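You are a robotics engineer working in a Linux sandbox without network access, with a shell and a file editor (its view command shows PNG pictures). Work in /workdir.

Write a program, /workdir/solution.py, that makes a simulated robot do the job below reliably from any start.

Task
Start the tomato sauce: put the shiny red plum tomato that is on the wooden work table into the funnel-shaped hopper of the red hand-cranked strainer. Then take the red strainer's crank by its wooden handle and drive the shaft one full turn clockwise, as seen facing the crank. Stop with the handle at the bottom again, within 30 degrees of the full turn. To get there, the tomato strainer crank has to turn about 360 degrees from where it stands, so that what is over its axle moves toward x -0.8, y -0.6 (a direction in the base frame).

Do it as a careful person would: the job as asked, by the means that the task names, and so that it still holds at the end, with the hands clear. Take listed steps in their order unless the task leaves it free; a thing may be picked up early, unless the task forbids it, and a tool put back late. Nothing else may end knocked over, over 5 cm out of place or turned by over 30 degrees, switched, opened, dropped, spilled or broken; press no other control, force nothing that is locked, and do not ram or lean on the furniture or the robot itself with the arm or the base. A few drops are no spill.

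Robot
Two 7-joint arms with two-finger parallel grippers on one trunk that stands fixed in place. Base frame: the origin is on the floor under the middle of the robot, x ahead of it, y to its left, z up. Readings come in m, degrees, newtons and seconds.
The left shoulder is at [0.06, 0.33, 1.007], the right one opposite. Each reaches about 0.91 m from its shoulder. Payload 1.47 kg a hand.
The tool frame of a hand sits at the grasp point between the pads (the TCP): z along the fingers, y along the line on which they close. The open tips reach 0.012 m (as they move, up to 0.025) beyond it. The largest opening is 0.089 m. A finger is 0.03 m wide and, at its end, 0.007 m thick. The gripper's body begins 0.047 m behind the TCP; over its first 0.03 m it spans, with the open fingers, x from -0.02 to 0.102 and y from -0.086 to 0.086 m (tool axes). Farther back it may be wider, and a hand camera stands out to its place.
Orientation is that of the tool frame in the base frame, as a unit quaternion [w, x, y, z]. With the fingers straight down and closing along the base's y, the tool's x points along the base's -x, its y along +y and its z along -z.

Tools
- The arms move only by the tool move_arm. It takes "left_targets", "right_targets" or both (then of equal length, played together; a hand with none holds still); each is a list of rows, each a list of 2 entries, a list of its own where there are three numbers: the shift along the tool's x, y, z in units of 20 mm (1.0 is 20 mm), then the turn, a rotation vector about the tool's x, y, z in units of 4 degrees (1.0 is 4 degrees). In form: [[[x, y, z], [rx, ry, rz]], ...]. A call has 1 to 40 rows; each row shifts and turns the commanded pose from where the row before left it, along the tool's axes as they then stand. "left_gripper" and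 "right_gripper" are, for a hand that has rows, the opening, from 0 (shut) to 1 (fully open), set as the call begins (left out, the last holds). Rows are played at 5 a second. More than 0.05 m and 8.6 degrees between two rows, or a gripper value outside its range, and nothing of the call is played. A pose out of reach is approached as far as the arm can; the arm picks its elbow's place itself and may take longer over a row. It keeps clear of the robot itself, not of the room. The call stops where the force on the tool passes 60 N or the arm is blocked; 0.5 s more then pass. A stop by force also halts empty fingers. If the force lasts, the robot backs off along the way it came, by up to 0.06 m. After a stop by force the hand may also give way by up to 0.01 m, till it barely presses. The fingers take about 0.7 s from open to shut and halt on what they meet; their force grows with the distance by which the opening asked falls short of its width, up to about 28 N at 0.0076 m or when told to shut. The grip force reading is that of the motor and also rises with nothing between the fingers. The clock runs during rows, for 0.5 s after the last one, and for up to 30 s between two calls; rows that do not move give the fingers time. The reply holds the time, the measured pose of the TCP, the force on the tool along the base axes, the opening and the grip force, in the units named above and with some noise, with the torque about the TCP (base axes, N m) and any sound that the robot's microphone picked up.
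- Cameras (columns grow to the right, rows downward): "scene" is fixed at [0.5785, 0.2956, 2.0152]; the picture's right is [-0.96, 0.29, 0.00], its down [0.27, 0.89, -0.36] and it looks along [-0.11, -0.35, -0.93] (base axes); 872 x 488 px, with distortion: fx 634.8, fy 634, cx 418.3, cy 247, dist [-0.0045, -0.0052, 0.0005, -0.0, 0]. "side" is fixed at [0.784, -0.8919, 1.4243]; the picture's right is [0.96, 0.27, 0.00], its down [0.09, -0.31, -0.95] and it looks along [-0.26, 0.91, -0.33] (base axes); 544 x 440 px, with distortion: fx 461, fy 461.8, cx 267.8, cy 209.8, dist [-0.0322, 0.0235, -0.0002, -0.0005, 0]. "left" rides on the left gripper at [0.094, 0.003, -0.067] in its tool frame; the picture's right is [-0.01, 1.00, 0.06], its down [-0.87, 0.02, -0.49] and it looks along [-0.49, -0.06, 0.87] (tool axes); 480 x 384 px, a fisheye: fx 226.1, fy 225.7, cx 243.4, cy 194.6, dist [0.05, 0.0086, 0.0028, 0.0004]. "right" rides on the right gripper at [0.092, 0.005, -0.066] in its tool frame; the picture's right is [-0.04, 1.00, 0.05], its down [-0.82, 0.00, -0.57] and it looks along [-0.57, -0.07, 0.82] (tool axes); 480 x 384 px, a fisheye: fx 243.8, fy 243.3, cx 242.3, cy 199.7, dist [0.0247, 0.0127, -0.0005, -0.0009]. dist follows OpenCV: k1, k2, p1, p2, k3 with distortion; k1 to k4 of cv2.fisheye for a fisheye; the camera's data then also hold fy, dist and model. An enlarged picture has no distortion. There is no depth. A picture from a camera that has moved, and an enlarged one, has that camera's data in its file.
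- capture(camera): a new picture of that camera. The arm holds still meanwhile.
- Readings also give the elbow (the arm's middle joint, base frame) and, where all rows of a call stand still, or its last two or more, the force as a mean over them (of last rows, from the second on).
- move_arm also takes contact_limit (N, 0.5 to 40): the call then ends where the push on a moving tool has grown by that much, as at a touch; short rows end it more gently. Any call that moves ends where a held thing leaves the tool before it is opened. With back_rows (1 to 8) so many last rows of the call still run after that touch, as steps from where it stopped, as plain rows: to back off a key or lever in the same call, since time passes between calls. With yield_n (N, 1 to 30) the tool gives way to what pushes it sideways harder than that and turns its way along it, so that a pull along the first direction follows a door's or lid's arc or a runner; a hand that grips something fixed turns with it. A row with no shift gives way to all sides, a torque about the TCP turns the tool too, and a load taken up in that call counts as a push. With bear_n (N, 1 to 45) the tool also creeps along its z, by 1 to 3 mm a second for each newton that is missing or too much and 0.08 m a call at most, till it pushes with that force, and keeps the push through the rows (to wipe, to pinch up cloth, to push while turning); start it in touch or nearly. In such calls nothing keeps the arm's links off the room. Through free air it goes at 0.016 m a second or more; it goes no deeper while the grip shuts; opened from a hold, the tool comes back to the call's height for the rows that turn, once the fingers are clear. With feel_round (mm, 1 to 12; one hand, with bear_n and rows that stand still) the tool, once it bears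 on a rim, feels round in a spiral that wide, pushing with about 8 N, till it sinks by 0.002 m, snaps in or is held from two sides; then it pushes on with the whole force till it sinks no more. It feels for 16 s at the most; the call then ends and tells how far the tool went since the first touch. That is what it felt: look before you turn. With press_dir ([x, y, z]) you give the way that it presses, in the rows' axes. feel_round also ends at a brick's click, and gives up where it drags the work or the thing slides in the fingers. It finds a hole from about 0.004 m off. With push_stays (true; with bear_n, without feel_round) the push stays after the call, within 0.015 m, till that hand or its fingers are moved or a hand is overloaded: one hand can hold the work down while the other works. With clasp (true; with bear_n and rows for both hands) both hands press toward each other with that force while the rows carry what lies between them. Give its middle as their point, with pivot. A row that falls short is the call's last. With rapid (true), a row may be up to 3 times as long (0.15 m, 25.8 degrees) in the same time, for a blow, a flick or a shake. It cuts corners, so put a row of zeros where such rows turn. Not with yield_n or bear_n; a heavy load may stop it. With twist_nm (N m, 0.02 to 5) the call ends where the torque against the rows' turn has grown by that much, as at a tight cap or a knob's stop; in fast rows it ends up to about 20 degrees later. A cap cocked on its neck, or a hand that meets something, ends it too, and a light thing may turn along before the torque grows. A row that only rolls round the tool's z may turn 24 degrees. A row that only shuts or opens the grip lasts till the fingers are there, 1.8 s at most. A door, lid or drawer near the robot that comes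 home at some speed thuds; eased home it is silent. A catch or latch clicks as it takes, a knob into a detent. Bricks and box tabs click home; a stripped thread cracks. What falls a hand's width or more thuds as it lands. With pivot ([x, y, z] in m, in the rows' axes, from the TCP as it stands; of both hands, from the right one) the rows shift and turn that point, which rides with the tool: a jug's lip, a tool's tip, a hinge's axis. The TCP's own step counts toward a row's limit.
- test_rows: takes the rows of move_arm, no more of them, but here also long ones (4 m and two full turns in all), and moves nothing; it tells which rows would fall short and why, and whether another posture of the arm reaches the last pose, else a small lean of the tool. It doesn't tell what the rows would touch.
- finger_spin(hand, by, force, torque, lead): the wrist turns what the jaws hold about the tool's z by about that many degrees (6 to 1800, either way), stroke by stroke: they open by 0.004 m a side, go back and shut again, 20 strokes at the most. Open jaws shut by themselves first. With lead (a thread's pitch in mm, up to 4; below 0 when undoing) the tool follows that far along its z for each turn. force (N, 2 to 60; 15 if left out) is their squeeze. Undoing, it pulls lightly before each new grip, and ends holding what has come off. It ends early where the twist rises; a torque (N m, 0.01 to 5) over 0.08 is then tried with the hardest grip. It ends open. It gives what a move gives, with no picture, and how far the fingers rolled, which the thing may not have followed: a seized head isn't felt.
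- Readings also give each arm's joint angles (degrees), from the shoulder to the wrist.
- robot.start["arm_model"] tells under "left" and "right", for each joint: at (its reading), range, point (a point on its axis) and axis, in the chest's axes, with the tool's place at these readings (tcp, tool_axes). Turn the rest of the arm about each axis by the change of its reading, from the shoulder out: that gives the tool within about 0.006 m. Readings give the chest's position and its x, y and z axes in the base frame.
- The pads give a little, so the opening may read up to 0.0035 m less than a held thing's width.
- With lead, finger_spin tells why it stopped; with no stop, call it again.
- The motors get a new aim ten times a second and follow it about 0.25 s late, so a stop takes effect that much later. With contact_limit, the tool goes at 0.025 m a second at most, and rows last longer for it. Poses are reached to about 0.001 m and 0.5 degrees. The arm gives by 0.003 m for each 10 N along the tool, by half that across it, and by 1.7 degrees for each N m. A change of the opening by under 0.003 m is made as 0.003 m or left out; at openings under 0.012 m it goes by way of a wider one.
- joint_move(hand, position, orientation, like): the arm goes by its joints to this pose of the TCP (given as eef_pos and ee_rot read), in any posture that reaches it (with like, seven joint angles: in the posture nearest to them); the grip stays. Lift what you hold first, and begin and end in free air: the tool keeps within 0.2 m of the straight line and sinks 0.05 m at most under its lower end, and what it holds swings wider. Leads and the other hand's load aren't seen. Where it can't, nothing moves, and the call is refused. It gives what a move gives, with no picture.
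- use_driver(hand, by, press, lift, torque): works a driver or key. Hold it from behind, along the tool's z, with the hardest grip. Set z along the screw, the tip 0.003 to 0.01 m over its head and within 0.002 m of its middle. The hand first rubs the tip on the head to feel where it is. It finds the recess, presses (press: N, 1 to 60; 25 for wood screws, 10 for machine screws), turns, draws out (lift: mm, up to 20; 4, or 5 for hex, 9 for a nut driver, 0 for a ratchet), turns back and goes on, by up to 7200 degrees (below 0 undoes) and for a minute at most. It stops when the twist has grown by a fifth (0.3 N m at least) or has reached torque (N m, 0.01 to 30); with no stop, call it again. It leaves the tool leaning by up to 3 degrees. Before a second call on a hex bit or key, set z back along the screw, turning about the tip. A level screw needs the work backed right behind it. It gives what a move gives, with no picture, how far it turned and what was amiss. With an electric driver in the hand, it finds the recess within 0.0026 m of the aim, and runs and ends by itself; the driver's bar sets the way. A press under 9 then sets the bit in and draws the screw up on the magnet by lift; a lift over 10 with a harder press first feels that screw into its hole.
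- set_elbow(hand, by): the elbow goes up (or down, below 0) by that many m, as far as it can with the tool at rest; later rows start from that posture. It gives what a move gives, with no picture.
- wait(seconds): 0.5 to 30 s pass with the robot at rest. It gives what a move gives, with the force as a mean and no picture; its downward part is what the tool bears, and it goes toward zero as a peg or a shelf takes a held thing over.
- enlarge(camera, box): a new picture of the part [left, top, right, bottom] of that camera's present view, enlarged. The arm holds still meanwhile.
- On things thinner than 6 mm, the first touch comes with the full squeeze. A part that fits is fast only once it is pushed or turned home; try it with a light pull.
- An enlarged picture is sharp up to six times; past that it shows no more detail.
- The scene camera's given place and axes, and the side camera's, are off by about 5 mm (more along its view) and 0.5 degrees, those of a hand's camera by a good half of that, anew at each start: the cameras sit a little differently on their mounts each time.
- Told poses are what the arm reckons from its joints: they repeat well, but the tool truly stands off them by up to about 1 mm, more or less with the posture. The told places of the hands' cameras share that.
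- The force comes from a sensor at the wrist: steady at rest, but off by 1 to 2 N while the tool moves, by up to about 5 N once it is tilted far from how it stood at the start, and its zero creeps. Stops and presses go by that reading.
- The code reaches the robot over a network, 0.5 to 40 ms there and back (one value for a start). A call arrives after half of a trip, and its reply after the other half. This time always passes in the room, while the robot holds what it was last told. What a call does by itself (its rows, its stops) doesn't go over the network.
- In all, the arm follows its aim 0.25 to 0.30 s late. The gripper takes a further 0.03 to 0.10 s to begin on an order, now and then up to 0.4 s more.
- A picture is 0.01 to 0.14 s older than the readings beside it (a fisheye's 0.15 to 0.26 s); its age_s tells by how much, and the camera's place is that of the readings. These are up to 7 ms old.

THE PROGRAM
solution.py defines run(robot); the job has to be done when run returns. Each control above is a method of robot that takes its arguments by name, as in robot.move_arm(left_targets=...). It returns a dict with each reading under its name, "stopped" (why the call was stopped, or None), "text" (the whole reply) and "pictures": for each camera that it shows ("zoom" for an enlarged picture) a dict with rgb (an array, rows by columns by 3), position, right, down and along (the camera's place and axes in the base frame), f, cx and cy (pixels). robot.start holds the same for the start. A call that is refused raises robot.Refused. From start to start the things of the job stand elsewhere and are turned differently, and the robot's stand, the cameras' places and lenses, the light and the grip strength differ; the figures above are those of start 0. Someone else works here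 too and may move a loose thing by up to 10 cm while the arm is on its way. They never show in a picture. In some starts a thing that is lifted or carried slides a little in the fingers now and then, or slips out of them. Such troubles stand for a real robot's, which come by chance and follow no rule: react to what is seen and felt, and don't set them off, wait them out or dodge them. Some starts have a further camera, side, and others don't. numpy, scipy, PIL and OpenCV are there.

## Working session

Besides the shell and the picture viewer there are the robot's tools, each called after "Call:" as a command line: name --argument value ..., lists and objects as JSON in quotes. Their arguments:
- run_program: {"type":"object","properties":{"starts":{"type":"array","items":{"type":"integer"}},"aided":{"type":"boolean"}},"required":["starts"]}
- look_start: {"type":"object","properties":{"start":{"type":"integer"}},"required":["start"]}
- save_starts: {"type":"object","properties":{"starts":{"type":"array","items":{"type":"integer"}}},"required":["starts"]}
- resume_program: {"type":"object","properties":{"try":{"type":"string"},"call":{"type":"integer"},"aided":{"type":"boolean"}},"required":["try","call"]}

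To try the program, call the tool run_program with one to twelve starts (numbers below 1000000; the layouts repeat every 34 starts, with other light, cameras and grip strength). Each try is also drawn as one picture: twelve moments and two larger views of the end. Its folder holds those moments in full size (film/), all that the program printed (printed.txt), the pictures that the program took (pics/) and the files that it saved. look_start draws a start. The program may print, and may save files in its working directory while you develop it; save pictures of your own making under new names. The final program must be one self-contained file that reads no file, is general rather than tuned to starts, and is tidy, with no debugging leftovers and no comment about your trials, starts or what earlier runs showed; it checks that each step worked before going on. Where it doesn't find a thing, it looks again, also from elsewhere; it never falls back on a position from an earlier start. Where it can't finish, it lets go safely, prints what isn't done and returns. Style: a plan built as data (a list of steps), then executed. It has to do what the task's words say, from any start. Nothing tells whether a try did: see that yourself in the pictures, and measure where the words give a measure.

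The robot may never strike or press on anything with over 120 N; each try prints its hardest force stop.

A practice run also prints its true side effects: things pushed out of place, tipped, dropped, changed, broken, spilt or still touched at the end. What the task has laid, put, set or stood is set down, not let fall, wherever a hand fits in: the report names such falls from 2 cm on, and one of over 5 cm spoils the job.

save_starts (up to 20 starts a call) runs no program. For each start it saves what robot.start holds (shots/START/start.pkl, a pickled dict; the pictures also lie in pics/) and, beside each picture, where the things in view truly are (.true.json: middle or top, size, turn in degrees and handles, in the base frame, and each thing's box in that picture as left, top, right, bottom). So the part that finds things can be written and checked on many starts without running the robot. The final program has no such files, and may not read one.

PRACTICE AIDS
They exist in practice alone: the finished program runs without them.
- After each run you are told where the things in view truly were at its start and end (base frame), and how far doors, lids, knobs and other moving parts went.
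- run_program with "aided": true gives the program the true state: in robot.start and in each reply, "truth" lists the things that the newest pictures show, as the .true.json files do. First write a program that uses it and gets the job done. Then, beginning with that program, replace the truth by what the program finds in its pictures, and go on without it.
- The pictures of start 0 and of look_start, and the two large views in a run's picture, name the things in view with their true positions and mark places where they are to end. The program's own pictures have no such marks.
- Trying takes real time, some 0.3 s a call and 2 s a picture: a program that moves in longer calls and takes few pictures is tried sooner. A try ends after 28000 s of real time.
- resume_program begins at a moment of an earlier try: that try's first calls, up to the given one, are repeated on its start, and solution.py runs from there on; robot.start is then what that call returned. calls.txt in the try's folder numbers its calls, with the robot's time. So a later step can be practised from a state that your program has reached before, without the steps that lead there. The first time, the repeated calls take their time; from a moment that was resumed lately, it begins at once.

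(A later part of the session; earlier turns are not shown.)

```bash
cd /workdir && ls && cat src/p1.py src/p2.py
```

```text
calib.py
dev.py
fits.pkl
lib0.py
mont.py
pics
runs
shots
solution.py
src
start0
summ.py
t1.py
t2.py
t3.py
t4.py
t5.py
t6.py
t7.py
t8.py
t9.py
"""Put the plum tomato into the strainer's hopper, then turn its crank once, clockwise.

Lengths are in metres and angles in radians unless a name says otherwise.
The job is the list PLAN at the end of this file; run() executes it.
"""
import itertools

import cv2
import numpy as np
from scipy import ndimage
from scipy.optimize import least_squares
from scipy.spatial.transform import Rotation

HANDS = ("left", "right")
EX, EY, UP = np.eye(3)
DEG = np.pi / 180
WIDEST = 0.0888


class Failed(Exception):
    """A step could not be done; the message says why."""


# ---------------------------------------------------------------- geometry

def norm(v):
    return np.linalg.norm(v, axis=-1)


def unit(v):
    return v / norm(v)[..., None]


def turn(axis, angle):
    """Rotation matrices about one unit axis, for any array of angles."""
    k = np.cross(np.eye(3), axis)
    angle = np.asarray(angle, float)[..., None, None]
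    return np.eye(3) + np.sin(angle) * k + (1 - np.cos(angle)) * (k @ k)


def to_rotvec(rot):
    return Rotation.from_matrix(rot.reshape(-1, 3, 3)).as_rotvec().reshape(rot.shape[:-1])


def from_rotvec(vec):
    return Rotation.from_rotvec(vec.reshape(-1, 3)).as_matrix().reshape(vec.shape + (3,))


def inverse(rot):
    return np.swapaxes(rot, -1, -2)


def apply(rot, vec):
    return (rot @ vec[..., None])[..., 0]


def heading(angle):
    angle = np.asarray(angle, float)
    return np.stack([np.cos(angle), np.sin(angle), 0 * angle], -1)


def grid(*values):
    return np.array(list(itertools.product(*values)), float)


def rings(axis, *sections, centre=(0, 0, 0), count=24):
    """Points on circles about a coordinate axis; each section is (place along it, radius)."""
    circle = np.roll(heading(np.arange(count) * 2 * np.pi / count), axis + 1, -1)
    return np.vstack([radius * circle + at * np.eye(3)[axis] for at, radius in sections]) + centre


def blend(poses, counts):
    """A path through (position, rotation) pairs, batches allowed, with so many steps to each."""
    batch = np.broadcast_shapes(*[pos.shape[:-1] for pos, _ in poses], *[rot.shape[:-2] for _, rot in poses])
    places, rots = [], []
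    for (pos0, rot0), (pos1, rot1), count in zip(poses, poses[1:], counts):
        twist = to_rotvec(inverse(rot0) @ rot1)
        for share in np.arange(1, count + 1) / count:
            places.append(np.broadcast_to(pos0 + share * (pos1 - pos0), batch + (3,)))
            rots.append(np.broadcast_to(rot0 @ from_rotvec(share * twist), batch + (3, 3)))
    return np.stack(places, -2), np.stack(rots, -3)


def outline(corners, eye, spacing=0.005):
    """Points in order along the silhouette of a convex body, as seen from eye."""
    sight = corners - eye
    along = unit(unit(sight).mean(0))
    side = unit(np.cross(along, np.eye(3)[np.argmin(np.abs(along))]))
    flat = sight @ np.column_stack([side, np.cross(along, side)]) / (sight @ along)[:, None]
    loop = corners[cv2.convexHull(np.float32(1000 * flat), returnPoints=False).ravel()]
    loop = np.vstack([loop, loop[:1]])
    way = np.r_[0, np.cumsum(norm(np.diff(loop, axis=0)))]
    at = np.arange(0, way[-1], spacing)
    return np.column_stack([np.interp(at, way, loop[:, i]) for i in range(3)])


# ---------------------------------------------------------------- the robot's shape

def hand_parts(opening):
    """The gripper as convex point sets in the tool frame; the camera comes last."""
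    half = opening / 2
    tip = np.sqrt(0.055 ** 2 - (half - 0.007) ** 2) - 0.030
    link = np.linspace([half + 0.018, tip - 0.042], [0.056 + 0.7 * half, tip - 0.078], 6)
    link = np.vstack([link, [[0.05, -0.092], [0.045, -0.05]]])
    finger = [grid([-0.015, 0, 0.015], [half, half + 0.007], tip - np.linspace(0, 0.04, 4)),
              grid([-0.008, 0.008], [half + 0.007, half + 0.014], tip - np.linspace(0.008, 0.04, 3)),
              grid([-0.014, 0.014], [half + 0.002, half + 0.02], [tip - 0.07, tip - 0.043]),
              np.array([[x, y, z] for x in (-0.007, 0.007) for y, z in link])]
    palm = np.linspace(grid([-0.022, 0.029], np.linspace(-0.048, 0.048, 4), [-0.049]),
                       grid([-0.038, 0.038], np.linspace(-0.040, 0.040, 4), [-0.16]), 4)
    return finger + [part * [1, -1, 1] for part in finger] + [
        palm.reshape(-1, 3),
        grid([-0.058, -0.03], [-0.017, 0.017], [-0.123, -0.103, -0.083]),
        np.vstack([grid([0.076, 0.108], [-0.014, 0.018], [-0.1, -0.067]), [[0.045, 0, -0.125]]])]


HAND_BALLS = np.array([[0, -0.035, 0.003, 0.022], [0, 0.035, 0.003, 0.022], [0, 0, 0.008, 0.024],
                       [0, -0.06, -0.055, 0.024], [0, 0.06, -0.055, 0.024], [0, 0, -0.085, 0.05],
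                       [0, 0, -0.135, 0.05], [-0.04, 0, -0.103, 0.03], [0.092, 0, -0.085, 0.026]])


def hand_balls(pos, rot):
    return pos[..., None, :] + HAND_BALLS[:, :3] @ inverse(rot)


class Arm:
    """Kinematics of one arm; every method takes batches of joint angles."""

    def __init__(self, start, hand):
        model = start["arm_model"][hand]
        chest, axes = np.array(start["chest position"]), np.array(start["chest axes"])
        self.home = np.radians(model["at"])
        self.low, self.high = np.radians(model["range"]).T
        self.points = chest + np.array(model["point"]) @ axes
        self.axes = unit(np.array(model["axis"]) @ axes)
        self.tcp = chest + np.array(model["tcp"]) @ axes
        self.tool = from_rotvec(to_rotvec((np.array(model["tool_axes"]) @ axes).T))
        self.shoulder, _, upper, elbow, wrist, _, flange = self.points
        fore = wrist + self.axes[4] * ((elbow - wrist) @ self.axes[4])
        out2, out4, out6 = self.axes[[1, 3, 5]] * (1 if hand == "left" else -1)
        back = -self.tool[:, 2]
        up, forth = unit(upper - self.shoulder), unit(wrist - fore)
        rods = [(0, self.shoulder - 0.2 * UP, self.shoulder, 0.056, 3),
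                (1, self.shoulder - 0.07 * out2, self.shoulder + 0.11 * up - 0.07 * out2, 0.055, 3),
                (2, self.shoulder + 0.12 * up, self.shoulder + 0.22 * up, 0.052, 3),
                (3, elbow, elbow + 0.07 * out4, 0.054, 2),
                (3, (elbow + fore) / 2 + 0.04 * forth + 0.07 * out4, fore + 0.1 * forth + 0.065 * out4, 0.052, 2),
                (3, fore + 0.11 * forth, fore + 0.19 * forth, 0.05, 2),
                (4, fore + 0.24 * forth + 0.035 * out6, wrist + 0.05 * out6, 0.048, 3),
                (5, wrist, flange + 0.097 * back, 0.048, 2),
                (5, flange + 0.02 * back, flange + 0.06 * back, 0.045, 2)]
        self.balls = [(link, np.linspace(a, b, n)) for link, a, b, _, n in rods]
        self.radii = np.concatenate([[radius] * n for *_, radius, n in rods])

    def links(self, q):
        rot, shift, frames = np.eye(3), np.zeros(3), []
        for i in range(7):
            step = turn(self.axes[i], q[..., i] - self.home[i])
            shift = shift + apply(rot, self.points[i] - step @ self.points[i])
            rot = rot @ step
            frames.append((rot, shift))
        return frames

    def pose(self, q):
        rot, shift = self.links(q)[-1]
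        return rot @ self.tcp + shift, rot @ self.tool

    def body(self, q):
        """Centres of the balls that cover the links."""
        frames = self.links(q)
        return np.concatenate([balls @ inverse(frames[i][0]) + frames[i][1][..., None, :]
                               for i, balls in self.balls], -2)

    def solve(self, q, pos, rot, rounds=40):
        """Reach poses with the least joint motion; gives the angles and whether they get there."""
        for _ in range(rounds):
            frames = self.links(q)
            axes = np.stack([r @ a for (r, _), a in zip(frames, self.axes)], -2)
            points = np.stack([r @ p + s for (r, s), p in zip(frames, self.points)], -2)
            tcp = frames[-1][0] @ self.tcp + frames[-1][1]
            twist = to_rotvec(rot @ inverse(frames[-1][0] @ self.tool))
            error = np.concatenate([pos - tcp, 0.3 * twist], -1)
            rows = np.concatenate([np.cross(axes, tcp[..., None, :] - points), 0.3 * axes], -1)
            step = (rows @ np.linalg.solve(inverse(rows) @ rows + 1e-4 * np.eye(6), error[..., None]))[..., 0]
            step /= np.maximum(1, np.abs(step).max(-1, keepdims=True) / 0.3)
            q = np.clip(q + step, self.low, self.high)
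        return q, norm(error) < 0.002

    def postures(self, pos, rot, present):
        """Ways to reach each pose, with the elbow in several places: pose indices and joint angles."""
        bearing = np.arctan2(*(pos - self.shoulder)[:, 1::-1].T) * np.sign(self.axes[0, 2])
        seeds = [np.tile(present, (len(pos), 1))]
        for swing in (-70, -35, 0, 35, 70):
            seed = np.radians([swing, 20, -swing, 80, 0, 60, 0]) + bearing[:, None] * np.eye(7)[0]
            roll = inverse(self.pose(seed)[1]) @ rot
            seed[:, 6] = (np.arctan2(roll[:, 1, 0] - roll[:, 0, 1], roll[:, 0, 0] + roll[:, 1, 1])
                          * np.sign(self.axes[6] @ self.tool[:, 2]))
            seeds.append(seed)
        index = np.tile(np.arange(len(pos)), len(seeds))
        q, there = self.solve(np.vstack(seeds), pos[index], rot[index], 25)
        there &= self.slack(q) > 2 * DEG
        return index[there], q[there]

    def follow(self, q, pos, rot):
        """Joint angles along paths (step on the axis before the last of pos), and which are kept to."""
        track, kept = [], True
        for i in range(pos.shape[-2]):
            q, there = self.solve(q, pos[..., i, :], rot[..., i, :, :], 4)
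            track.append(q)
            kept = kept & there
        return np.stack(track, -2), kept

    def slack(self, q):
        """The least angle left to a joint's end, to a folded elbow or to a stretched one."""
        ends = np.minimum(q - self.low, self.high - q).min(-1)
        return np.minimum(ends, np.minimum(q[..., 3] - 28 * DEG, 174 * DEG - q[..., 3]))


def read_pose(reply, hand):
    w, x, y, z = reply[hand + "_ee_rot"]
    return np.array(reply[hand + "_eef_pos"], float), Rotation.from_quat([x, y, z, w]).as_matrix()


def read_joints(reply, hand):
    return np.radians(reply[hand + "_joint angles"])


# ---------------------------------------------------------------- pictures

class View:
    """One picture with its camera model, its colour maps and the part that the robot hides.

    mounts holds, for each camera, a small correction of its told place and axes.
    """

    def __init__(self, data, camera, mounts, arms, readings):
        self.camera, self.mounts = camera, mounts
        self.told_eye = np.array(data["position"], float)
        self.told_axes = np.column_stack([data["right"], data["down"], data["along"]])
        self.focal = np.array([data["f"], data.get("fy", data["f"])])
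        self.middle = np.array([data["cx"], data["cy"]])
        self.fisheye = data.get("model") == "fisheye"
        self.dist = np.array(data.get("dist", np.zeros(5)), float)
        self.rgb = cv2.GaussianBlur(np.float32(data["rgb"]), (0, 0), 0.7)
        self.shape = self.rgb.shape[:2]
        r, g, b = np.moveaxis(np.log(self.rgb + 12), -1, 0)
        self.yellow = g - b
        self.red = r - g - 0.5 * np.clip(self.yellow, 0, 0.6)
        plain = (self.rgb[..., 1] > 60) & (np.abs(self.red - 0.05) < 0.3)
        if plain.mean() > 0.05:
            self.red -= np.median(self.red[plain])
        self.free = self.unhidden(arms, readings)

    def unhidden(self, arms, readings):
        bodies = []
        for hand, arm in arms.items():
            pos, rot = read_pose(readings, hand)
            parts = hand_parts(readings[hand + "_opening"])
            bodies += [pos + part @ rot.T for part in (parts[:-2] if hand == self.camera else parts)]
            ball = unit(grid(*[[-1, -0.4, 0.4, 1]] * 3))
            for centre, radius in zip(arm.body(read_joints(readings, hand)), arm.radii):
                if norm(centre - self.eye) > 1.5 * radius:
                    bodies.append(centre + (radius + 0.008) * ball)
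        free = ~self.cover(bodies, 2)
        if self.fisheye:
            rows, columns = np.indices(self.shape)
            free &= np.hypot(columns - self.middle[0], rows - self.middle[1]) < 0.55 * self.shape[1]
        return free

    def frame(self, mount=None):
        mount = self.mounts[self.camera] if mount is None else mount
        return self.told_eye + self.told_axes @ mount[:3], self.told_axes @ from_rotvec(mount[3:])

    @property
    def eye(self):
        return self.frame()[0]

    def bend(self, angle):
        """Distance from the picture's middle, in focal lengths, of a ray at this angle."""
        k = self.dist
        if self.fisheye:
            return angle * np.polyval([k[3], k[2], k[1], k[0], 1], np.minimum(angle, 1.4) ** 2)
        slope = np.tan(np.minimum(angle, 1.4))
        return slope * np.polyval([k[4], k[1], k[0], 1], np.minimum(slope, 1.3) ** 2)

    def project(self, points, mount=None):
        eye, axes = self.frame(mount)
        local = (points - eye) @ axes
        off = norm(local[..., :2]) + 1e-9
        scale = self.bend(np.arctan2(off, local[..., 2])) / off
        return self.middle + self.focal * local[..., :2] * scale[..., None]

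    def rays(self, pixels):
        flat = (pixels - self.middle) / self.focal
        off = norm(flat)[..., None] + 1e-9
        angles = np.linspace(0, 1.39, 500)
        angle = np.interp(off, self.bend(angles), angles)
        return np.concatenate([flat / off * np.sin(angle), np.cos(angle)], -1) @ self.frame()[1].T

    def at_height(self, pixels, height):
        rays = self.rays(pixels)
        return self.eye + rays * ((height - self.eye[2]) / np.minimum(rays[..., 2], -0.02))[..., None]

    def pixels_per_metre(self, point):
        return self.focal[0] / norm(point - self.eye)

    def cover(self, bodies, grow=0):
        """Mask of the pixels that convex bodies take up."""
        mask = np.zeros(self.shape, np.uint8)
        eye, axes = self.frame()
        for body in bodies:
            if unit(body.mean(0) - eye) @ axes[:, 2] > 0.1:
                loop = self.project(outline(body, eye, 0.003))
                cv2.fillPoly(mask, [np.int32(np.round(loop * 8))], 1, shift=3)
        return cv2.dilate(mask, np.ones((2 * grow + 1,) * 2, np.uint8)) > 0

    def sample(self, image, pixels):
        return ndimage.map_coordinates(np.asarray(image, np.float32), [pixels[..., 1], pixels[..., 0]], order=1)

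    def colour(self, pixels):
        return np.stack([self.sample(self.rgb[..., i], pixels) for i in range(3)], -1)

    def rim(self, loop):
        """Pixels of a silhouette and its outward normals there."""
        pixels = self.project(loop)
        normals = unit((np.roll(pixels, -1, 0) - np.roll(pixels, 1, 0))[:, ::-1] * [1, -1] + 1e-9)
        return pixels, normals * np.sign(np.sum(normals * (pixels - pixels.mean(0))))

    def contrast(self, body):
        """For points along a body's silhouette, how well an edge runs along it: from -1 to 1."""
        pixels, normals = self.rim(outline(body, self.eye))
        ways = 1.2 * np.stack([normals, normals[:, ::-1] * [1, -1]])
        across, along = norm(self.colour(pixels + ways) - self.colour(pixels - ways))
        return (across - along) / (across + along + 20) * self.sample(self.free, pixels)

    def edges(self, pixels, normals, span, tint=None):
        """The best edge within span along each normal, and whether there is one.

        With a colour map as tint, only edges count across which that colour ends.
        """
        steps = np.arange(-span - 3, span + 3.01, 0.5)
        lines = pixels[:, None] + steps[:, None] * normals[:, None]
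        colour = self.colour(lines)
        strength = norm(np.roll(colour, -2, 1) - np.roll(colour, 2, 1))
        if tint is not None:
            amount = self.sample(tint, lines)
            inner, outer = np.roll(amount, 5, 1), np.roll(amount, -5, 1)
            strength *= np.clip((inner - outer - 0.08) / 0.25, 0, 1) * np.clip(inner / 0.15 - 0.5, 0, 1)
        strength *= ndimage.minimum_filter1d(self.sample(self.free, lines), 7, 1) > 0.9
        weight = np.exp(-(steps / span) ** 2) * (np.abs(steps) <= span)
        peaks = strength >= ndimage.maximum_filter1d(strength, 3, 1)
        best = np.argmax(np.sqrt(strength) * weight * peaks, 1).clip(1, len(steps) - 2)
        before, top, after = (strength[np.arange(len(best)), best + i] for i in (-1, 0, 1))
        shift = steps[best] + 0.25 * (after - before) / np.maximum(2 * top - before - after, 1e-3)
        return pixels + shift[:, None] * normals, (top > 10) & (np.abs(shift) <= span)


# ---------------------------------------------------------------- the strainer

HOPPER_AT, HOPPER_FLOOR, HOPPER_TOP = 0.070, 0.034, 0.101
NECK_TOP, NECK_RADIUS, RIM_RADIUS = 0.044, 0.042, 0.065
CRANK_RADIUS, HANDLE_AT, HANDLE_WIDTH = 0.115, -0.057, 0.025
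AXLE_HEIGHT = 0.175
RED_PARTS = [rings(2, (NECK_TOP, NECK_RADIUS), (HOPPER_TOP, RIM_RADIUS), centre=(HOPPER_AT, 0, 0)),
             rings(2, (HOPPER_FLOOR, NECK_RADIUS), (NECK_TOP, NECK_RADIUS), centre=(HOPPER_AT, 0, 0)),
             rings(0, (0, 0.0315), (0.19, 0.0315)),
             np.vstack([grid([0.031, 0.084], [-0.011, 0.011], [-0.168, -0.02]),
                        grid([0.036, 0.079], [-0.016, 0.016], [-0.168, -0.02])]),
             grid([0, 0.119], [-0.06, 0.06], [-AXLE_HEIGHT, -0.167])]
GREY_PARTS = [rings(0, (0.188, 0.035), (0.204, 0.035), (0.315, 0.013)),
              grid([0.19, 0.31], [-0.042, 0.042], [-0.05, -0.012]),
              rings(0, (-0.016, 0.013), (0, 0.013))]
CRANK_PARTS = [rings(0, (-0.017, 0.0085), (-0.035, 0.013), (-0.085, 0.010), centre=(0, 0, -CRANK_RADIUS)),
               grid([-0.014, -0.007], [-0.007, 0.007], [-0.122, 0])]


class Strainer:
    """The strainer's pose. Its frame has the origin at the crank's hub, x along the shaft
    into the machine and z up; a growing crank angle is clockwise as seen facing the crank,
    and at zero the handle hangs at the bottom."""

    def __init__(self, state):
        self.state = np.array(state, float)
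        self.hub, (self.yaw, self.crank, self.size) = self.state[:3], self.state[3:]
        self.axes = turn(UP, self.yaw)
        self.shaft = self.axes[:, 0]
        self.table = self.hub[2] - AXLE_HEIGHT * self.size
        self.hopper = self.world(np.array([HOPPER_AT, 0, HOPPER_FLOOR]))

    def world(self, local, crank=0.0):
        return self.hub + self.size * apply(self.axes @ turn(EX, crank), local)

    def local(self, points, crank=0.0):
        return (points - self.hub) @ (self.axes @ turn(EX, crank)) / self.size

    def handle(self, crank):
        return self.world(np.array([HANDLE_AT, 0, -CRANK_RADIUS]), crank)

    def turned(self, crank):
        return Strainer(np.r_[self.hub, self.yaw, crank, self.size])

    def bodies(self):
        return ([self.world(part) for part in RED_PARTS + GREY_PARTS]
                + [self.world(part, self.crank) for part in CRANK_PARTS])

    def match(self, view, tolerance):
        """Pair the visible silhouette with edges in a picture.

        Rows hold: point in the part's frame (3), on the crank, edge pixel (2), normal (2), found.
        """
        bodies, eye = self.bodies(), view.eye
        masks = [view.cover([body]) for body in bodies]
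        reds, fixed = len(RED_PARTS), len(RED_PARTS + GREY_PARTS)
        span = max(2.0, tolerance * view.pixels_per_metre(self.hub))
        rows = []
        slender = range(fixed, len(bodies)) if tolerance < HANDLE_WIDTH / 3 else []
        for i in [*range(reds), *slender]:
            loop = outline(bodies[i], eye)
            pixels, normals = view.rim(loop)
            shown = view.sample(view.free, pixels) > 0.9
            for j, mask in enumerate(masks):
                if j != i:
                    counts = i < reds or j >= reds or norm(bodies[j].mean(0) - eye) < norm(loop - eye)
                    shown &= ~(counts & (view.sample(mask, pixels + 2 * normals) > 0))
            target, found = view.edges(pixels, normals, span, view.red if i < reds else None)
            local = self.local(loop, self.crank * (i >= fixed))
            rows.append(np.column_stack([local, np.full(len(loop), i >= fixed), target, normals, found])[shown])
        return np.vstack(rows)


def search_strainer(views):
    """Rough poses of the strainer, best first: round red patches are tried as its hopper."""
    hopper = np.array([HOPPER_AT, 0, 0.09])
    reds = np.vstack([rings(2, (0.102, 0.055), (0.05, 0.03), centre=(HOPPER_AT, 0, 0), count=8),
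                      grid([0.01, 0.13, 0.15, 0.17], [-0.015, 0.015], [0]),
                      grid([0.055], [0], [-0.06, -0.1, -0.14]), grid([0.02, 0.09], [-0.04, 0.04], [-0.17])])
    others = np.vstack([rings(2, (0.105, 0.085), centre=(HOPPER_AT, 0, 0), count=8),
                        grid([-0.08, -0.05], [0], [-CRANK_RADIUS])])
    greys = grid([0.21, 0.23, 0.25, 0.27, 0.29], [0], [0])
    maps, guesses = [], []
    for view in views:
        red = np.clip(view.red / 0.2 - 0.75, 0, 1)
        grey = (1 - red) * np.clip(3 - view.yellow / 0.15, 0, 1)
        maps.append([np.where(view.free, image, 0) for image in (red - 0.6, 0.25 - red, grey - 0.4)])
        depth = cv2.distanceTransform(np.uint8(ndimage.binary_fill_holes(red > 0.5)), cv2.DIST_L2, 5)
        for _ in range(4):
            row, column = np.unravel_index(np.argmax(depth), depth.shape)
            radius = float(depth[row, column])
            cv2.circle(depth, (int(column), int(row)), int(1.5 * radius) + 2, 0, -1)
            places = view.at_height(np.array([column, row]), np.arange(1.0, 1.25, 0.012))
            size = radius / view.pixels_per_metre(places)
            guesses.append(places[(size > 0.03) & (size < 0.11) & (norm(places[:, :2]) < 1.2)])
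    yaws = np.arange(0, 360, 6) * DEG
    poses = []
    for places in filter(len, guesses):
        score = 0
        for k, probes in enumerate((reds, others, greys)):
            points = places[:, None, None] + (probes - hopper) @ inverse(turn(UP, yaws))
            score = score + sum(v.sample(m[k], v.project(points)).sum(-1) for v, m in zip(views, maps))
        i, j = np.unravel_index(np.argmax(score), score.shape)
        poses.append((score[i, j], np.r_[places[i] - turn(UP, yaws[j]) @ hopper, yaws[j], 0, 1]))
    return [Strainer(state) for score, state in sorted(poses, key=lambda pose: -pose[0]) if score > 0]


def find_crank(strainer, views):
    """The crank angle whose handle and lever best match the pictures, or None if none does."""
    angles = np.arange(-180, 180, 1.5) * DEG
    score = np.zeros(len(angles))
    for view in views:
        wood = np.float32((np.abs(view.red) < 0.22) & (view.yellow > 0.18) & view.free)
        for i, angle in enumerate(angles):
            core = strainer.world(grid([-0.075, -0.06, -0.045, -0.03], [0], [-CRANK_RADIUS]), angle)
            wooden = view.sample(wood, view.project(core)).mean()
            for part, weight in zip(CRANK_PARTS, (wooden, 0.4 * wooden)):
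                if weight > 0:
                    score[i] += weight * view.contrast(strainer.world(part, angle)).sum()
    return angles[np.argmax(score)] if score.max() > 8 else None


def fit_strainer(strainer, views, tolerances):
    """Fit the strainer's pose and the cameras' mounts to the edges in all views.

    Gives the strainer and, for each view, the count of silhouette points shown and matched.
    """
    mounts, cameras = views[0].mounts, sorted({view.camera for view in views})
    play = np.concatenate([np.array([0.003, 0.003, 0.005, 0.3 * DEG, 0.3 * DEG, 0.3 * DEG])
                           * (0.55 if camera in HANDS else 1) for camera in cameras])
    for tolerance in tolerances:
        pairs = [strainer.match(view, tolerance) for view in views]
        found = [rows[rows[:, 8] > 0] for rows in pairs]

        def misfit(x):
            model = Strainer(x[:6])
            errors = [x[6:] / play, [(model.size - 1) / 0.005], (x[:5] - strainer.state[:5]) / 0.05]
            for view, rows in zip(views, found):
                mount = x[6:].reshape(-1, 6)[cameras.index(view.camera)]
                pixels = view.project(model.world(rows[:, :3], model.crank * rows[:, 3]), mount)
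                off = np.sum((pixels - rows[:, 4:6]) * rows[:, 6:8], 1)
                soft = max(0.8, 0.3 * tolerance * view.pixels_per_metre(model.hub))
                errors.append(0.4 * soft * np.sign(off) * np.sqrt(np.log1p((off / soft) ** 2)))
            return np.concatenate(errors)

        begin = np.concatenate([strainer.state] + [mounts[camera] for camera in cameras])
        x = least_squares(misfit, begin, x_scale=0.01, max_nfev=8).x
        strainer = Strainer(x[:6])
        mounts.update(zip(cameras, x[6:].reshape(-1, 6)))
    return strainer, np.array([[len(rows), rows[:, 8].sum()] for rows in pairs])
```

```bash
cd /workdir && cat src/p3.py src/p4.py
```

```text
# ---------------------------------------------------------------- loose things on the table

TOMATO_RADIUS, TOMATO_HALF_LENGTH = 0.0205, 0.028
TRAY_FLOOR, TRAY_HEIGHT, TRAY_WALL = 0.004, 0.038, 0.005
BOWL_RADIUS, BOWL_HEIGHT = 0.103, 0.094
TALLEST = 0.46
EGG = rings(0, *[(TOMATO_HALF_LENGTH * np.cos(a), TOMATO_RADIUS * np.sin(a)) for a in np.linspace(0, np.pi, 17)])


def tomato_body(state):
    """state: middle (3), yaw and pitch of the long axis, size."""
    return state[:3] + state[5] * EGG @ (turn(UP, state[3]) @ turn(EY, state[4])).T


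def tray_body(state):
    """state: middle of the underside (3), yaw, half length, half width."""
    return state[:3] + grid([-state[4], state[4]], [-state[5], state[5]], [0, TRAY_HEIGHT]) @ turn(UP, state[3]).T


def bowl_body(state):
    """state: middle of the foot (3), size."""
    return state[:3] + state[3] * rings(2, (0, 0.05), (0.045, 0.088), (BOWL_HEIGHT, BOWL_RADIUS), count=36)


def fit_body(body, guess, play, views, tint, tolerances):
    """Fit a convex body to the edges of a colour; gives its state and the share of its outline found."""
    guess, play = np.array(guess, float), np.array(play)
    state = guess
    for tolerance in tolerances:
        planes, offsets, shown = [], [], 0
        for view in views:
            pixels, normals = view.rim(outline(body(state), view.eye, 0.003))
            span = max(2.0, tolerance * view.pixels_per_metre(state[:3]))
            target, found = view.edges(pixels, normals, span, tint(view))
            rays = view.rays(target)
            plane = unit(np.cross(rays, view.rays(target + normals[:, ::-1] * [1, -1])) + 1e-12)[found]
            planes.append(plane)
            offsets.append(plane @ view.eye)
            shown += np.sum(view.sample(view.free, pixels) > 0.9)
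        planes, offsets = np.vstack(planes), np.concatenate(offsets)

        def misfit(x):
            off = ((planes @ body(x).T).max(1) - offsets) / (0.3 * tolerance)
            return np.r_[(x - guess) / play, 0.6 * np.sign(off) * np.sqrt(np.log1p(off ** 2))]

        state = least_squares(misfit, state, x_scale=play, max_nfev=10).x
    return state, len(planes) / max(shown, 30)


def patches(mask, least=25):
    """Pixel lists of the connected patches of a mask, with their holes filled."""
    labels, count = ndimage.label(ndimage.binary_fill_holes(ndimage.binary_opening(mask)))
    sizes = np.bincount(labels.ravel())
    return [np.argwhere(labels == i)[:, ::-1].astype(float) for i in range(1, count + 1) if sizes[i] >= least]


def tomato_guesses(view, strainer):
    """Red patches of a tomato's size, shape and isolation, as (score, state)."""
    height = strainer.table + TRAY_FLOOR + TOMATO_RADIUS
    red = (view.red > 0.33) & ~view.cover(strainer.bodies()[:len(RED_PARTS)], 2)
    guesses = []
    for pixels in patches(red):
        middle = view.at_height(pixels.mean(0), height)
        spread = np.linalg.eigvalsh(np.cov((view.rays(pixels) * norm(middle - view.eye)).T))
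        narrow, long = 2 * np.sqrt(np.abs(spread[1:]))
        if not (0.012 < narrow < 0.029 and 0.018 < long < 0.04) or norm(middle - strainer.hopper) > 0.95:
            continue
        around = view.project(middle + rings(2, (0, 0.042), (0, 0.052)))
        score = (min(np.median(view.sample(view.red, pixels)), 0.9)
                 + view.sample(view.red < -0.25, around).mean() - 3 * view.sample(red, around).mean())
        axis = np.linalg.eigh(np.cov(view.at_height(pixels, height)[:, :2].T))[1][:, 1]
        if score > 0.45 and strainer.local(middle)[0] > -0.03:
            guesses.append((score, np.r_[middle, np.arctan2(axis[1], axis[0]), 0, 1]))
    return guesses


def fit_tomato(guess, views):
    """The tomato's state, or None if the pictures don't bear the guess out."""
    state, share = fit_body(tomato_body, guess, [0.02, 0.02, 0.001, 1, 0.2, 0.06], views,
                            lambda view: view.red - 0.15, (0.012, 0.006, 0.003))
    return state if share > 0.6 and 0.8 < state[5] < 1.25 else None


def find_tray(view, table, near):
    """The green tray close to a point, or None."""
    trays = []
    for pixels in patches(view.red < -0.25, 100):
        points = view.at_height(pixels, table + 0.7 * TRAY_HEIGHT)
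        middle, size, angle = cv2.minAreaRect(np.float32(points[:, :2]))
        if 0.085 < min(size) and max(size) < 0.28 and norm(middle - near[:2]) < 0.25:
            guess = np.r_[middle, table, angle * DEG, np.array(size) / 2]
            trays.append(fit_body(tray_body, guess, [0.02, 0.02, 1e-4, 0.2, 0.01, 0.01], [view],
                                  lambda view: -view.red, (0.015, 0.008, 0.004)))
    return max(trays, key=lambda tray: tray[1])[0] if trays else None


def find_bowl(views, strainer):
    """The yellow bowl near the strainer's outlet, or None."""
    feet = strainer.world(grid(np.arange(0.15, 0.48, 0.01), np.arange(-0.2, 0.2, 0.01), [-AXLE_HEIGHT]))
    score = 0
    for view in views:
        usable = view.free & (np.abs(view.red) < 0.25) & ~view.cover(strainer.bodies())
        inner, outer = (view.project(feet[:, None] + rings(2, (BOWL_HEIGHT, k * BOWL_RADIUS))) for k in (0.85, 1.15))
        step = np.clip(view.sample(view.yellow, inner) - view.sample(np.maximum(view.yellow, 0.6), outer), -0.5, 0.5)
        score = score + np.sum(step * view.sample(usable, inner), 1)
    state, share = fit_body(bowl_body, np.r_[feet[np.argmax(score)], 1], [0.02, 0.02, 1e-4, 0.06], views,
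                            lambda view: view.yellow * (np.abs(view.red) < 0.3) - 0.5, (0.02, 0.01, 0.005))
    return state if share > 0.2 else None


def find_posts(views, strainer, known):
    """Tops of whatever else stands tall on the table.

    Each spot of the table counts as taken up to the height at which some camera sees bare wood past it.
    The highest camera tells where the table ends.
    """
    along, across = np.arange(0, 0.9, 0.02), np.arange(-0.5, 1.0, 0.02)
    heights = np.arange(0, TALLEST, 0.02)
    points = strainer.world(grid(along, across, heights - AXLE_HEIGHT)).reshape(len(along), len(across), -1, 3)
    bare, seen = np.zeros(points.shape[:3], bool), np.zeros(points.shape[:2], bool)
    for view in sorted(views, key=lambda view: view.eye[2]):
        red, green, blue = np.moveaxis(view.rgb, -1, 0)
        wood = view.free & (np.abs(view.red) < 0.2) & (green > 1.25 * blue + 8) & (red > 0.3 * np.percentile(red, 95))
        inland = view.sample(cv2.distanceTransform(np.uint8(wood), cv2.DIST_L2, 5), view.project(points))
        bare |= inland > 0.014 * view.pixels_per_metre(points)
        shown = view.sample(view.free & ~view.cover(known), view.project(points[..., 0, :])) > 0.9
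        seen |= shown
    for axis, inside in ((0, np.argmin(np.abs(across - 0.15))), (1, len(along) // 3)):
        table = ((inland[..., 0] > 0) & shown).sum(axis) + 1 > 0.25 * shown.sum(axis)
        stretches = ndimage.label(table)[0]
        seen &= np.expand_dims(ndimage.binary_erosion(stretches == stretches[inside], iterations=2, border_value=1), axis)
    taken = np.logical_and.accumulate(~bare, -1)
    tops = (points[..., 0, :] + 0.02 * taken.sum(-1)[..., None] * UP)[seen & taken[..., 4]]
    for body in known:
        hull = cv2.convexHull(np.float32(body[:, :2]))
        tops = tops[[cv2.pointPolygonTest(hull, tuple(top[:2]), True) < -0.05 for top in tops]]
    return tops


# ---------------------------------------------------------------- planning

DOWNWARD = np.diag([1.0, -1.0, -1.0])
FINGER_ROOM = 0.018
OVER_TOMATO, OVER_HOPPER, OFF_HANDLE = 0.09, 0.115, 0.11
MAST = np.array([[-0.06, 0, z, 0.045] for z in np.arange(0.8, 1.55, 0.07)] + [[-0.04, 0, 1.62, 0.12]])


def box_distance(points, low, high):
    out = np.maximum(np.asarray(low) - points, points - np.asarray(high))
    return norm(np.maximum(out, 0)) + np.minimum(out.max(-1), 0)


def corner_distance(aside, above):
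    return np.hypot(np.maximum(aside, 0), np.maximum(above, 0)) + np.minimum(np.maximum(aside, above), 0)


def shortfall(value, wanted):
    """A cost that is zero from the wanted value up, and one at zero."""
    return np.maximum(0, 1 - value / wanted) ** 2


class Room:
    """What stands around the arms; a vessel that holds the tomato is open, any other is solid."""

    def __init__(self, strainer, posts, tray=None, bowl=None, tomato=None):
        self.strainer, self.tray, self.bowl = strainer, tray, bowl
        self.in_tray = tomato is not None and tray is not None and self.outside_tray(tomato[:3]) < 0
        self.in_bowl = tomato is not None and bowl is not None and norm(tomato[:2] - bowl[:2]) < 0.07
        self.corner = np.array([-0.6, -1.4, strainer.table])
        free = np.ones((100, 140, 40), bool)
        for i, j, k in np.int32(np.round((posts - self.corner) / 0.02)):
            if 0 <= i < 100 and 0 <= j < 140:
                free[i, j, :k + 1] = False
        free[0, 0, 0] = False
        self.post_distance = 0.02 * ndimage.distance_transform_edt(free)

    def outside_tray(self, points):
        flat = ((points - self.tray[:3]) @ turn(UP, self.tray[3]))[..., :2]
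        return box_distance(flat, -self.tray[4:], self.tray[4:])

    def outside_funnel(self, local):
        wall = np.interp(local[..., 2], [NECK_TOP, HOPPER_TOP], [NECK_RADIUS, RIM_RADIUS])
        return norm(local[..., :2] - [HOPPER_AT, 0]) - wall

    def distance(self, points, handle=True):
        """Distance from the table, the strainer with the disc that its lever sweeps, the tray and the bowl."""
        local = self.strainer.local(points)
        height = points[..., 2] - self.strainer.table
        off_shaft = norm(local[..., 1:])
        parts = [height - TRAY_FLOOR,
                 corner_distance(self.outside_funnel(local), np.abs(local[..., 2] - 0.066) - 0.035),
                 corner_distance(off_shaft - 0.035, np.abs(local[..., 0] - 0.11) - 0.11),
                 corner_distance(off_shaft - CRANK_RADIUS - 0.01, np.abs(local[..., 0] + 0.008) - 0.008),
                 box_distance(local, [0.19, -0.043, -0.05], [0.32, 0.043, 0.025]),
                 box_distance(local, [0.03, -0.018, -1], [0.085, 0.018, 0])]
        if handle:
            turned = self.strainer.local(points, self.strainer.crank) + CRANK_RADIUS * UP
            parts.append(box_distance(turned, [-0.087, -0.013, -0.013], [0, 0.013, 0.013]))
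        if self.tray is not None:
            aside = self.outside_tray(points)
            aside = np.maximum(-aside - TRAY_WALL, aside - 0.02) if self.in_tray else aside
            parts.append(corner_distance(aside, height - TRAY_HEIGHT))
        if self.bowl is not None:
            wall = self.bowl[3] * np.interp(height, [0, 0.045, BOWL_HEIGHT], [0.055, 0.088, BOWL_RADIUS])
            aside = norm(points[..., :2] - self.bowl[:2]) - wall
            aside = np.maximum(-aside - 0.004, aside - 0.02) if self.in_bowl else aside
            parts.append(corner_distance(aside, height - BOWL_HEIGHT * self.bowl[3]))
        return np.min(parts, 0)

    def from_posts(self, points):
        cells = np.moveaxis((points - self.corner) / 0.02, -1, 0)
        return ndimage.map_coordinates(self.post_distance, cells, order=1, mode="nearest")


class Planner:
    """Chooses grips and paths for one arm by trying many in the arm's model."""

    def __init__(self, arm, joints, room, other_balls=MAST):
        self.arm, self.joints, self.room, self.other_balls = arm, joints, room, other_balls
        self.strainer = room.strainer

    def cost(self, track, wanted=0.03, fingers=True, handle=True):
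        """The cost of joint paths, by their clearances and joint reserves; infinite if one collides."""
        pos, rot = self.arm.pose(track)
        links = self.arm.body(track)
        balls = np.concatenate([links, hand_balls(pos, rot)], -2)[..., 3:, :]
        radii = np.r_[self.arm.radii, HAND_BALLS[:, 3]][3:]
        split = len(radii) - len(HAND_BALLS)
        clear = (self.room.distance(balls, handle) - radii).min(-2)
        of_arm, of_hand = clear[..., :split].min(-1), clear[..., split + (0 if fingers else 5):].min(-1)
        of_robot = np.min([(norm(balls - ball[:3]) - ball[3] - radii).min((-1, -2)) for ball in self.other_balls]
                          + [(norm(balls[..., split - 4:, :] - links[..., i, None, :]) - self.arm.radii[i]
                              - radii[split - 4:]).min((-1, -2)) for i in range(9)], 0)
        of_posts = (self.room.from_posts(balls) - radii).min(-1)
        slack = self.arm.slack(track).min(-1)
        cost = (4 * shortfall(of_arm, 0.06) + 2 * shortfall(of_hand, wanted) + 3 * shortfall(of_robot, 0.06)
                + shortfall(of_posts, 0.04).max(-1) + 2 * shortfall(of_posts, 0.04).mean(-1)
                + 2 * shortfall(slack, 20 * DEG))
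        return np.where((of_arm > 0.01) & (of_hand > 0.002) & (of_robot > 0.01), cost, np.inf)

    def path_cost(self, q, path, **options):
        """The cost of following tool paths from the postures q, and the postures at their ends."""
        track, kept = self.arm.follow(q, *path)
        jerky = np.abs(np.diff(track, axis=-2)).max((-1, -2), initial=0) / (40 * DEG)
        cost = self.cost(track, **options) + jerky ** 2
        return np.where(kept & (self.arm.slack(track).min(-1) > DEG), cost, np.inf), track[..., -1, :]

    def travel_cost(self, q):
        return 0.1 * norm(q - self.joints)

    def route(self, goal):
        """Postures to pass on the way to the goal posture, or None."""
        spread = np.linspace(0, 0.7, 240)[:, None] * np.random.default_rng(0).normal(size=(240, 7))
        vias = np.clip((self.joints + goal) / 2 + spread, self.arm.low + 0.1, self.arm.high - 0.1)
        shares = np.linspace(0, 1, 11)[1:, None]
        track = np.concatenate([self.joints + shares * (vias[:, None] - self.joints),
                                vias[:, None] + shares * (goal - vias[:, None])], 1)
        cost = self.cost(track, wanted=0.07) + 0.4 * norm(spread)
        return [vias[np.argmin(cost)], goal] if np.isfinite(cost.min()) else None

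    def grips(self, tomato):
        """Poses that take the tomato: positions, rotations, widths between the pads, costs."""
        yaw, pitch, roll = DEG * grid(np.arange(-180, 180, 15), np.arange(-40, 70, 8), [-10, 0, 10]).T
        rot = turn(UP, tomato[3] + yaw) @ turn(EX, roll) @ turn(EY, -pitch) @ DOWNWARD
        width = 2 * tomato[5] * np.hypot(TOMATO_RADIUS * np.cos(yaw), TOMATO_HALF_LENGTH * np.sin(yaw))
        shapes = {w: np.vstack(hand_parts(min(w + FINGER_ROOM, WIDEST))) for w in set(width)}
        shape = np.array([shapes[w] for w in width]) @ inverse(rot)
        pos = tomato[:3] - 0.008 * rot[..., 2]
        lowest = pos[:, 2] + shape[..., 2].min(1) + 0.003 * rot[:, 2, 2]
        lift = np.maximum(0, self.strainer.table + TRAY_FLOOR + 0.005 - lowest)
        pos = pos + lift[:, None] * UP
        clear = np.min([self.room.distance((pos + back * way_out(rot))[:, None] + shape).min(1)
                        for back in (0, 0.015, 0.03, 0.05)], 0)
        cost = (1.2 * np.sin(yaw) ** 2 + 0.5 * pitch ** 2 + 6 * roll ** 2 + (lift / 0.012) ** 2
                + 0.6 * shortfall(clear, 0.005))
        good = (clear > -0.008) & (lift < 0.01)
        return pos[good], rot[good], width[good], cost[good]

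    def drops(self):
        """Poses that hold the tomato on the hopper's floor: positions, rotations, costs."""
        bearing = np.arctan2(*(self.strainer.hopper - self.arm.shoulder)[1::-1])
        lean, yaw = DEG * grid([0, 6, 12, 18, 24, 30], np.arange(-180, 180, 30)).T
        rot = turn(UP, bearing) @ turn(EY, -lean) @ turn(UP, yaw) @ DOWNWARD
        pos = self.strainer.hopper + 0.026 * UP - 0.011 * rot[..., 2] + 0.016 * np.sin(lean)[:, None] * heading(bearing)
        local = self.strainer.local(pos[:, None] + np.vstack(hand_parts(0.048)) @ inverse(rot))
        clear = corner_distance(-self.room.outside_funnel(local) - 0.002, local[..., 2] - HOPPER_TOP).min(1)
        good = clear > -0.003
        return pos[good], rot[good], (2 * lean ** 2 + 0.5 * shortfall(clear, 0.006))[good]

    def carry(self, q):
        """The best way from the posture q, the tomato in hand, into the hopper, or None."""
        here = self.arm.pose(q)
        pos, rot, cost = self.drops()
        handy = np.argsort(cost + 0.3 * norm(to_rotvec(here[1].T @ rot)) ** 2)[:30]
        index, ahead, inward = grid(handy, [0.1, 0.3], [0, 0.07, 0.15]).T
        pos, rot, cost = (values[np.int32(index)] for values in (pos, rot, cost))
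        over = pos + OVER_HOPPER * UP
        high = here[0] + ahead[:, None] * (over - here[0]) + inward[:, None] * unit(self.arm.shoulder - here[0])
        high[:, 2] = over[:, 2] - 0.01
        twist = to_rotvec(here[1].T @ rot)
        poses = [here, (high, here[1] @ from_rotvec(0.3 * twist)), (over, rot)]
        on_way, q_over = self.path_cost(np.tile(q, (len(pos), 1)), blend(poses, (5, 7)))
        way_in, _ = self.path_cost(q_over, blend([(over, rot), (pos + 0.085 * UP, rot)], (2,)), wanted=0.002)
        cost = cost + on_way + 0.3 * way_in + inward + 0.1 * norm(twist)
        i = np.argmin(cost)
        if np.isfinite(cost[i]):
            return dict(cost=cost[i], path=[(high[i], poses[1][1][i]), (over[i], rot[i])], drop=(pos[i], rot[i]))
        return None

    def pick(self, tomato):
        """The best grip on the tomato from which the hopper is reached, or None."""
        pos, rot, width, cost = self.grips(tomato)
        if norm(tomato[:3] - self.arm.shoulder) > 0.92 or not len(pos):
            return None
        index, q = self.arm.postures(pos, rot, self.joints)
        if not len(index):
            return None
        cost = cost[index] + self.travel_cost(q)
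        order = np.argsort(cost + self.cost(q[:, None], fingers=False, wanted=0.015))[:120]
        index, q, cost = index[order], q[order], cost[order]
        pos, rot, width = pos[index], rot[index], width[index]
        lifting = blend([(pos, rot), (pos + OVER_TOMATO * way_out(rot), rot)], (5,))
        lift_cost, q_over = self.path_cost(q, lifting, fingers=False, wanted=0.015)
        cost, plans = cost + lift_cost, []
        for _ in range(12):
            i = np.argmin(cost)
            if cost[i] >= min([plan["cost"] - 0.6 for plan in plans], default=np.inf):
                break
            carry = self.carry(q_over[i])
            if carry:
                plans.append(dict(cost=cost[i] + carry["cost"], pose=(pos[i], rot[i]), width=width[i],
                                  posture=q_over[i], carry=carry))
            cost[np.abs(q_over - q_over[i]).max(1) < 20 * DEG] = np.inf
        return min(plans, key=lambda plan: plan["cost"], default=None)

    def crank(self, begin, end):
        """The best grip on the handle with which the crank goes from one angle to the other, or None."""
        lean, roll, flip = DEG * grid([20, 30, 40, 55, 70, 85], np.arange(-75, 76, 15), [0, 180]).T
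        rot = self.strainer.axes @ turn(EX, roll) @ turn(EY, -lean) @ turn(UP, flip) @ DOWNWARD
        pos = self.strainer.handle(begin) - OFF_HANDLE * rot[..., 2]
        index, q = self.arm.postures(pos, rot, self.joints)
        if not len(index):
            return None
        pos, rot = pos[index], rot[index]
        circle = self.strainer.handle(np.linspace(begin, end, 19))
        poses = [(point, rot) for point in [pos, *circle, circle[-1] - OFF_HANDLE * rot[..., 2]]]
        cost, _ = self.path_cost(q, blend(poses, [3] + [1] * 18 + [3]), wanted=0.02, handle=False)
        cost += self.cost(q[:, None]) + self.travel_cost(q) + 0.2 * roll[index] ** 2
        i = np.argmin(cost)
        return dict(cost=cost[i], posture=q[i]) if np.isfinite(cost[i]) else None


def way_out(rot):
    """The direction in which a hand leaves a thing that lies on the table."""
    return unit(2 * UP - rot[..., 2])
```

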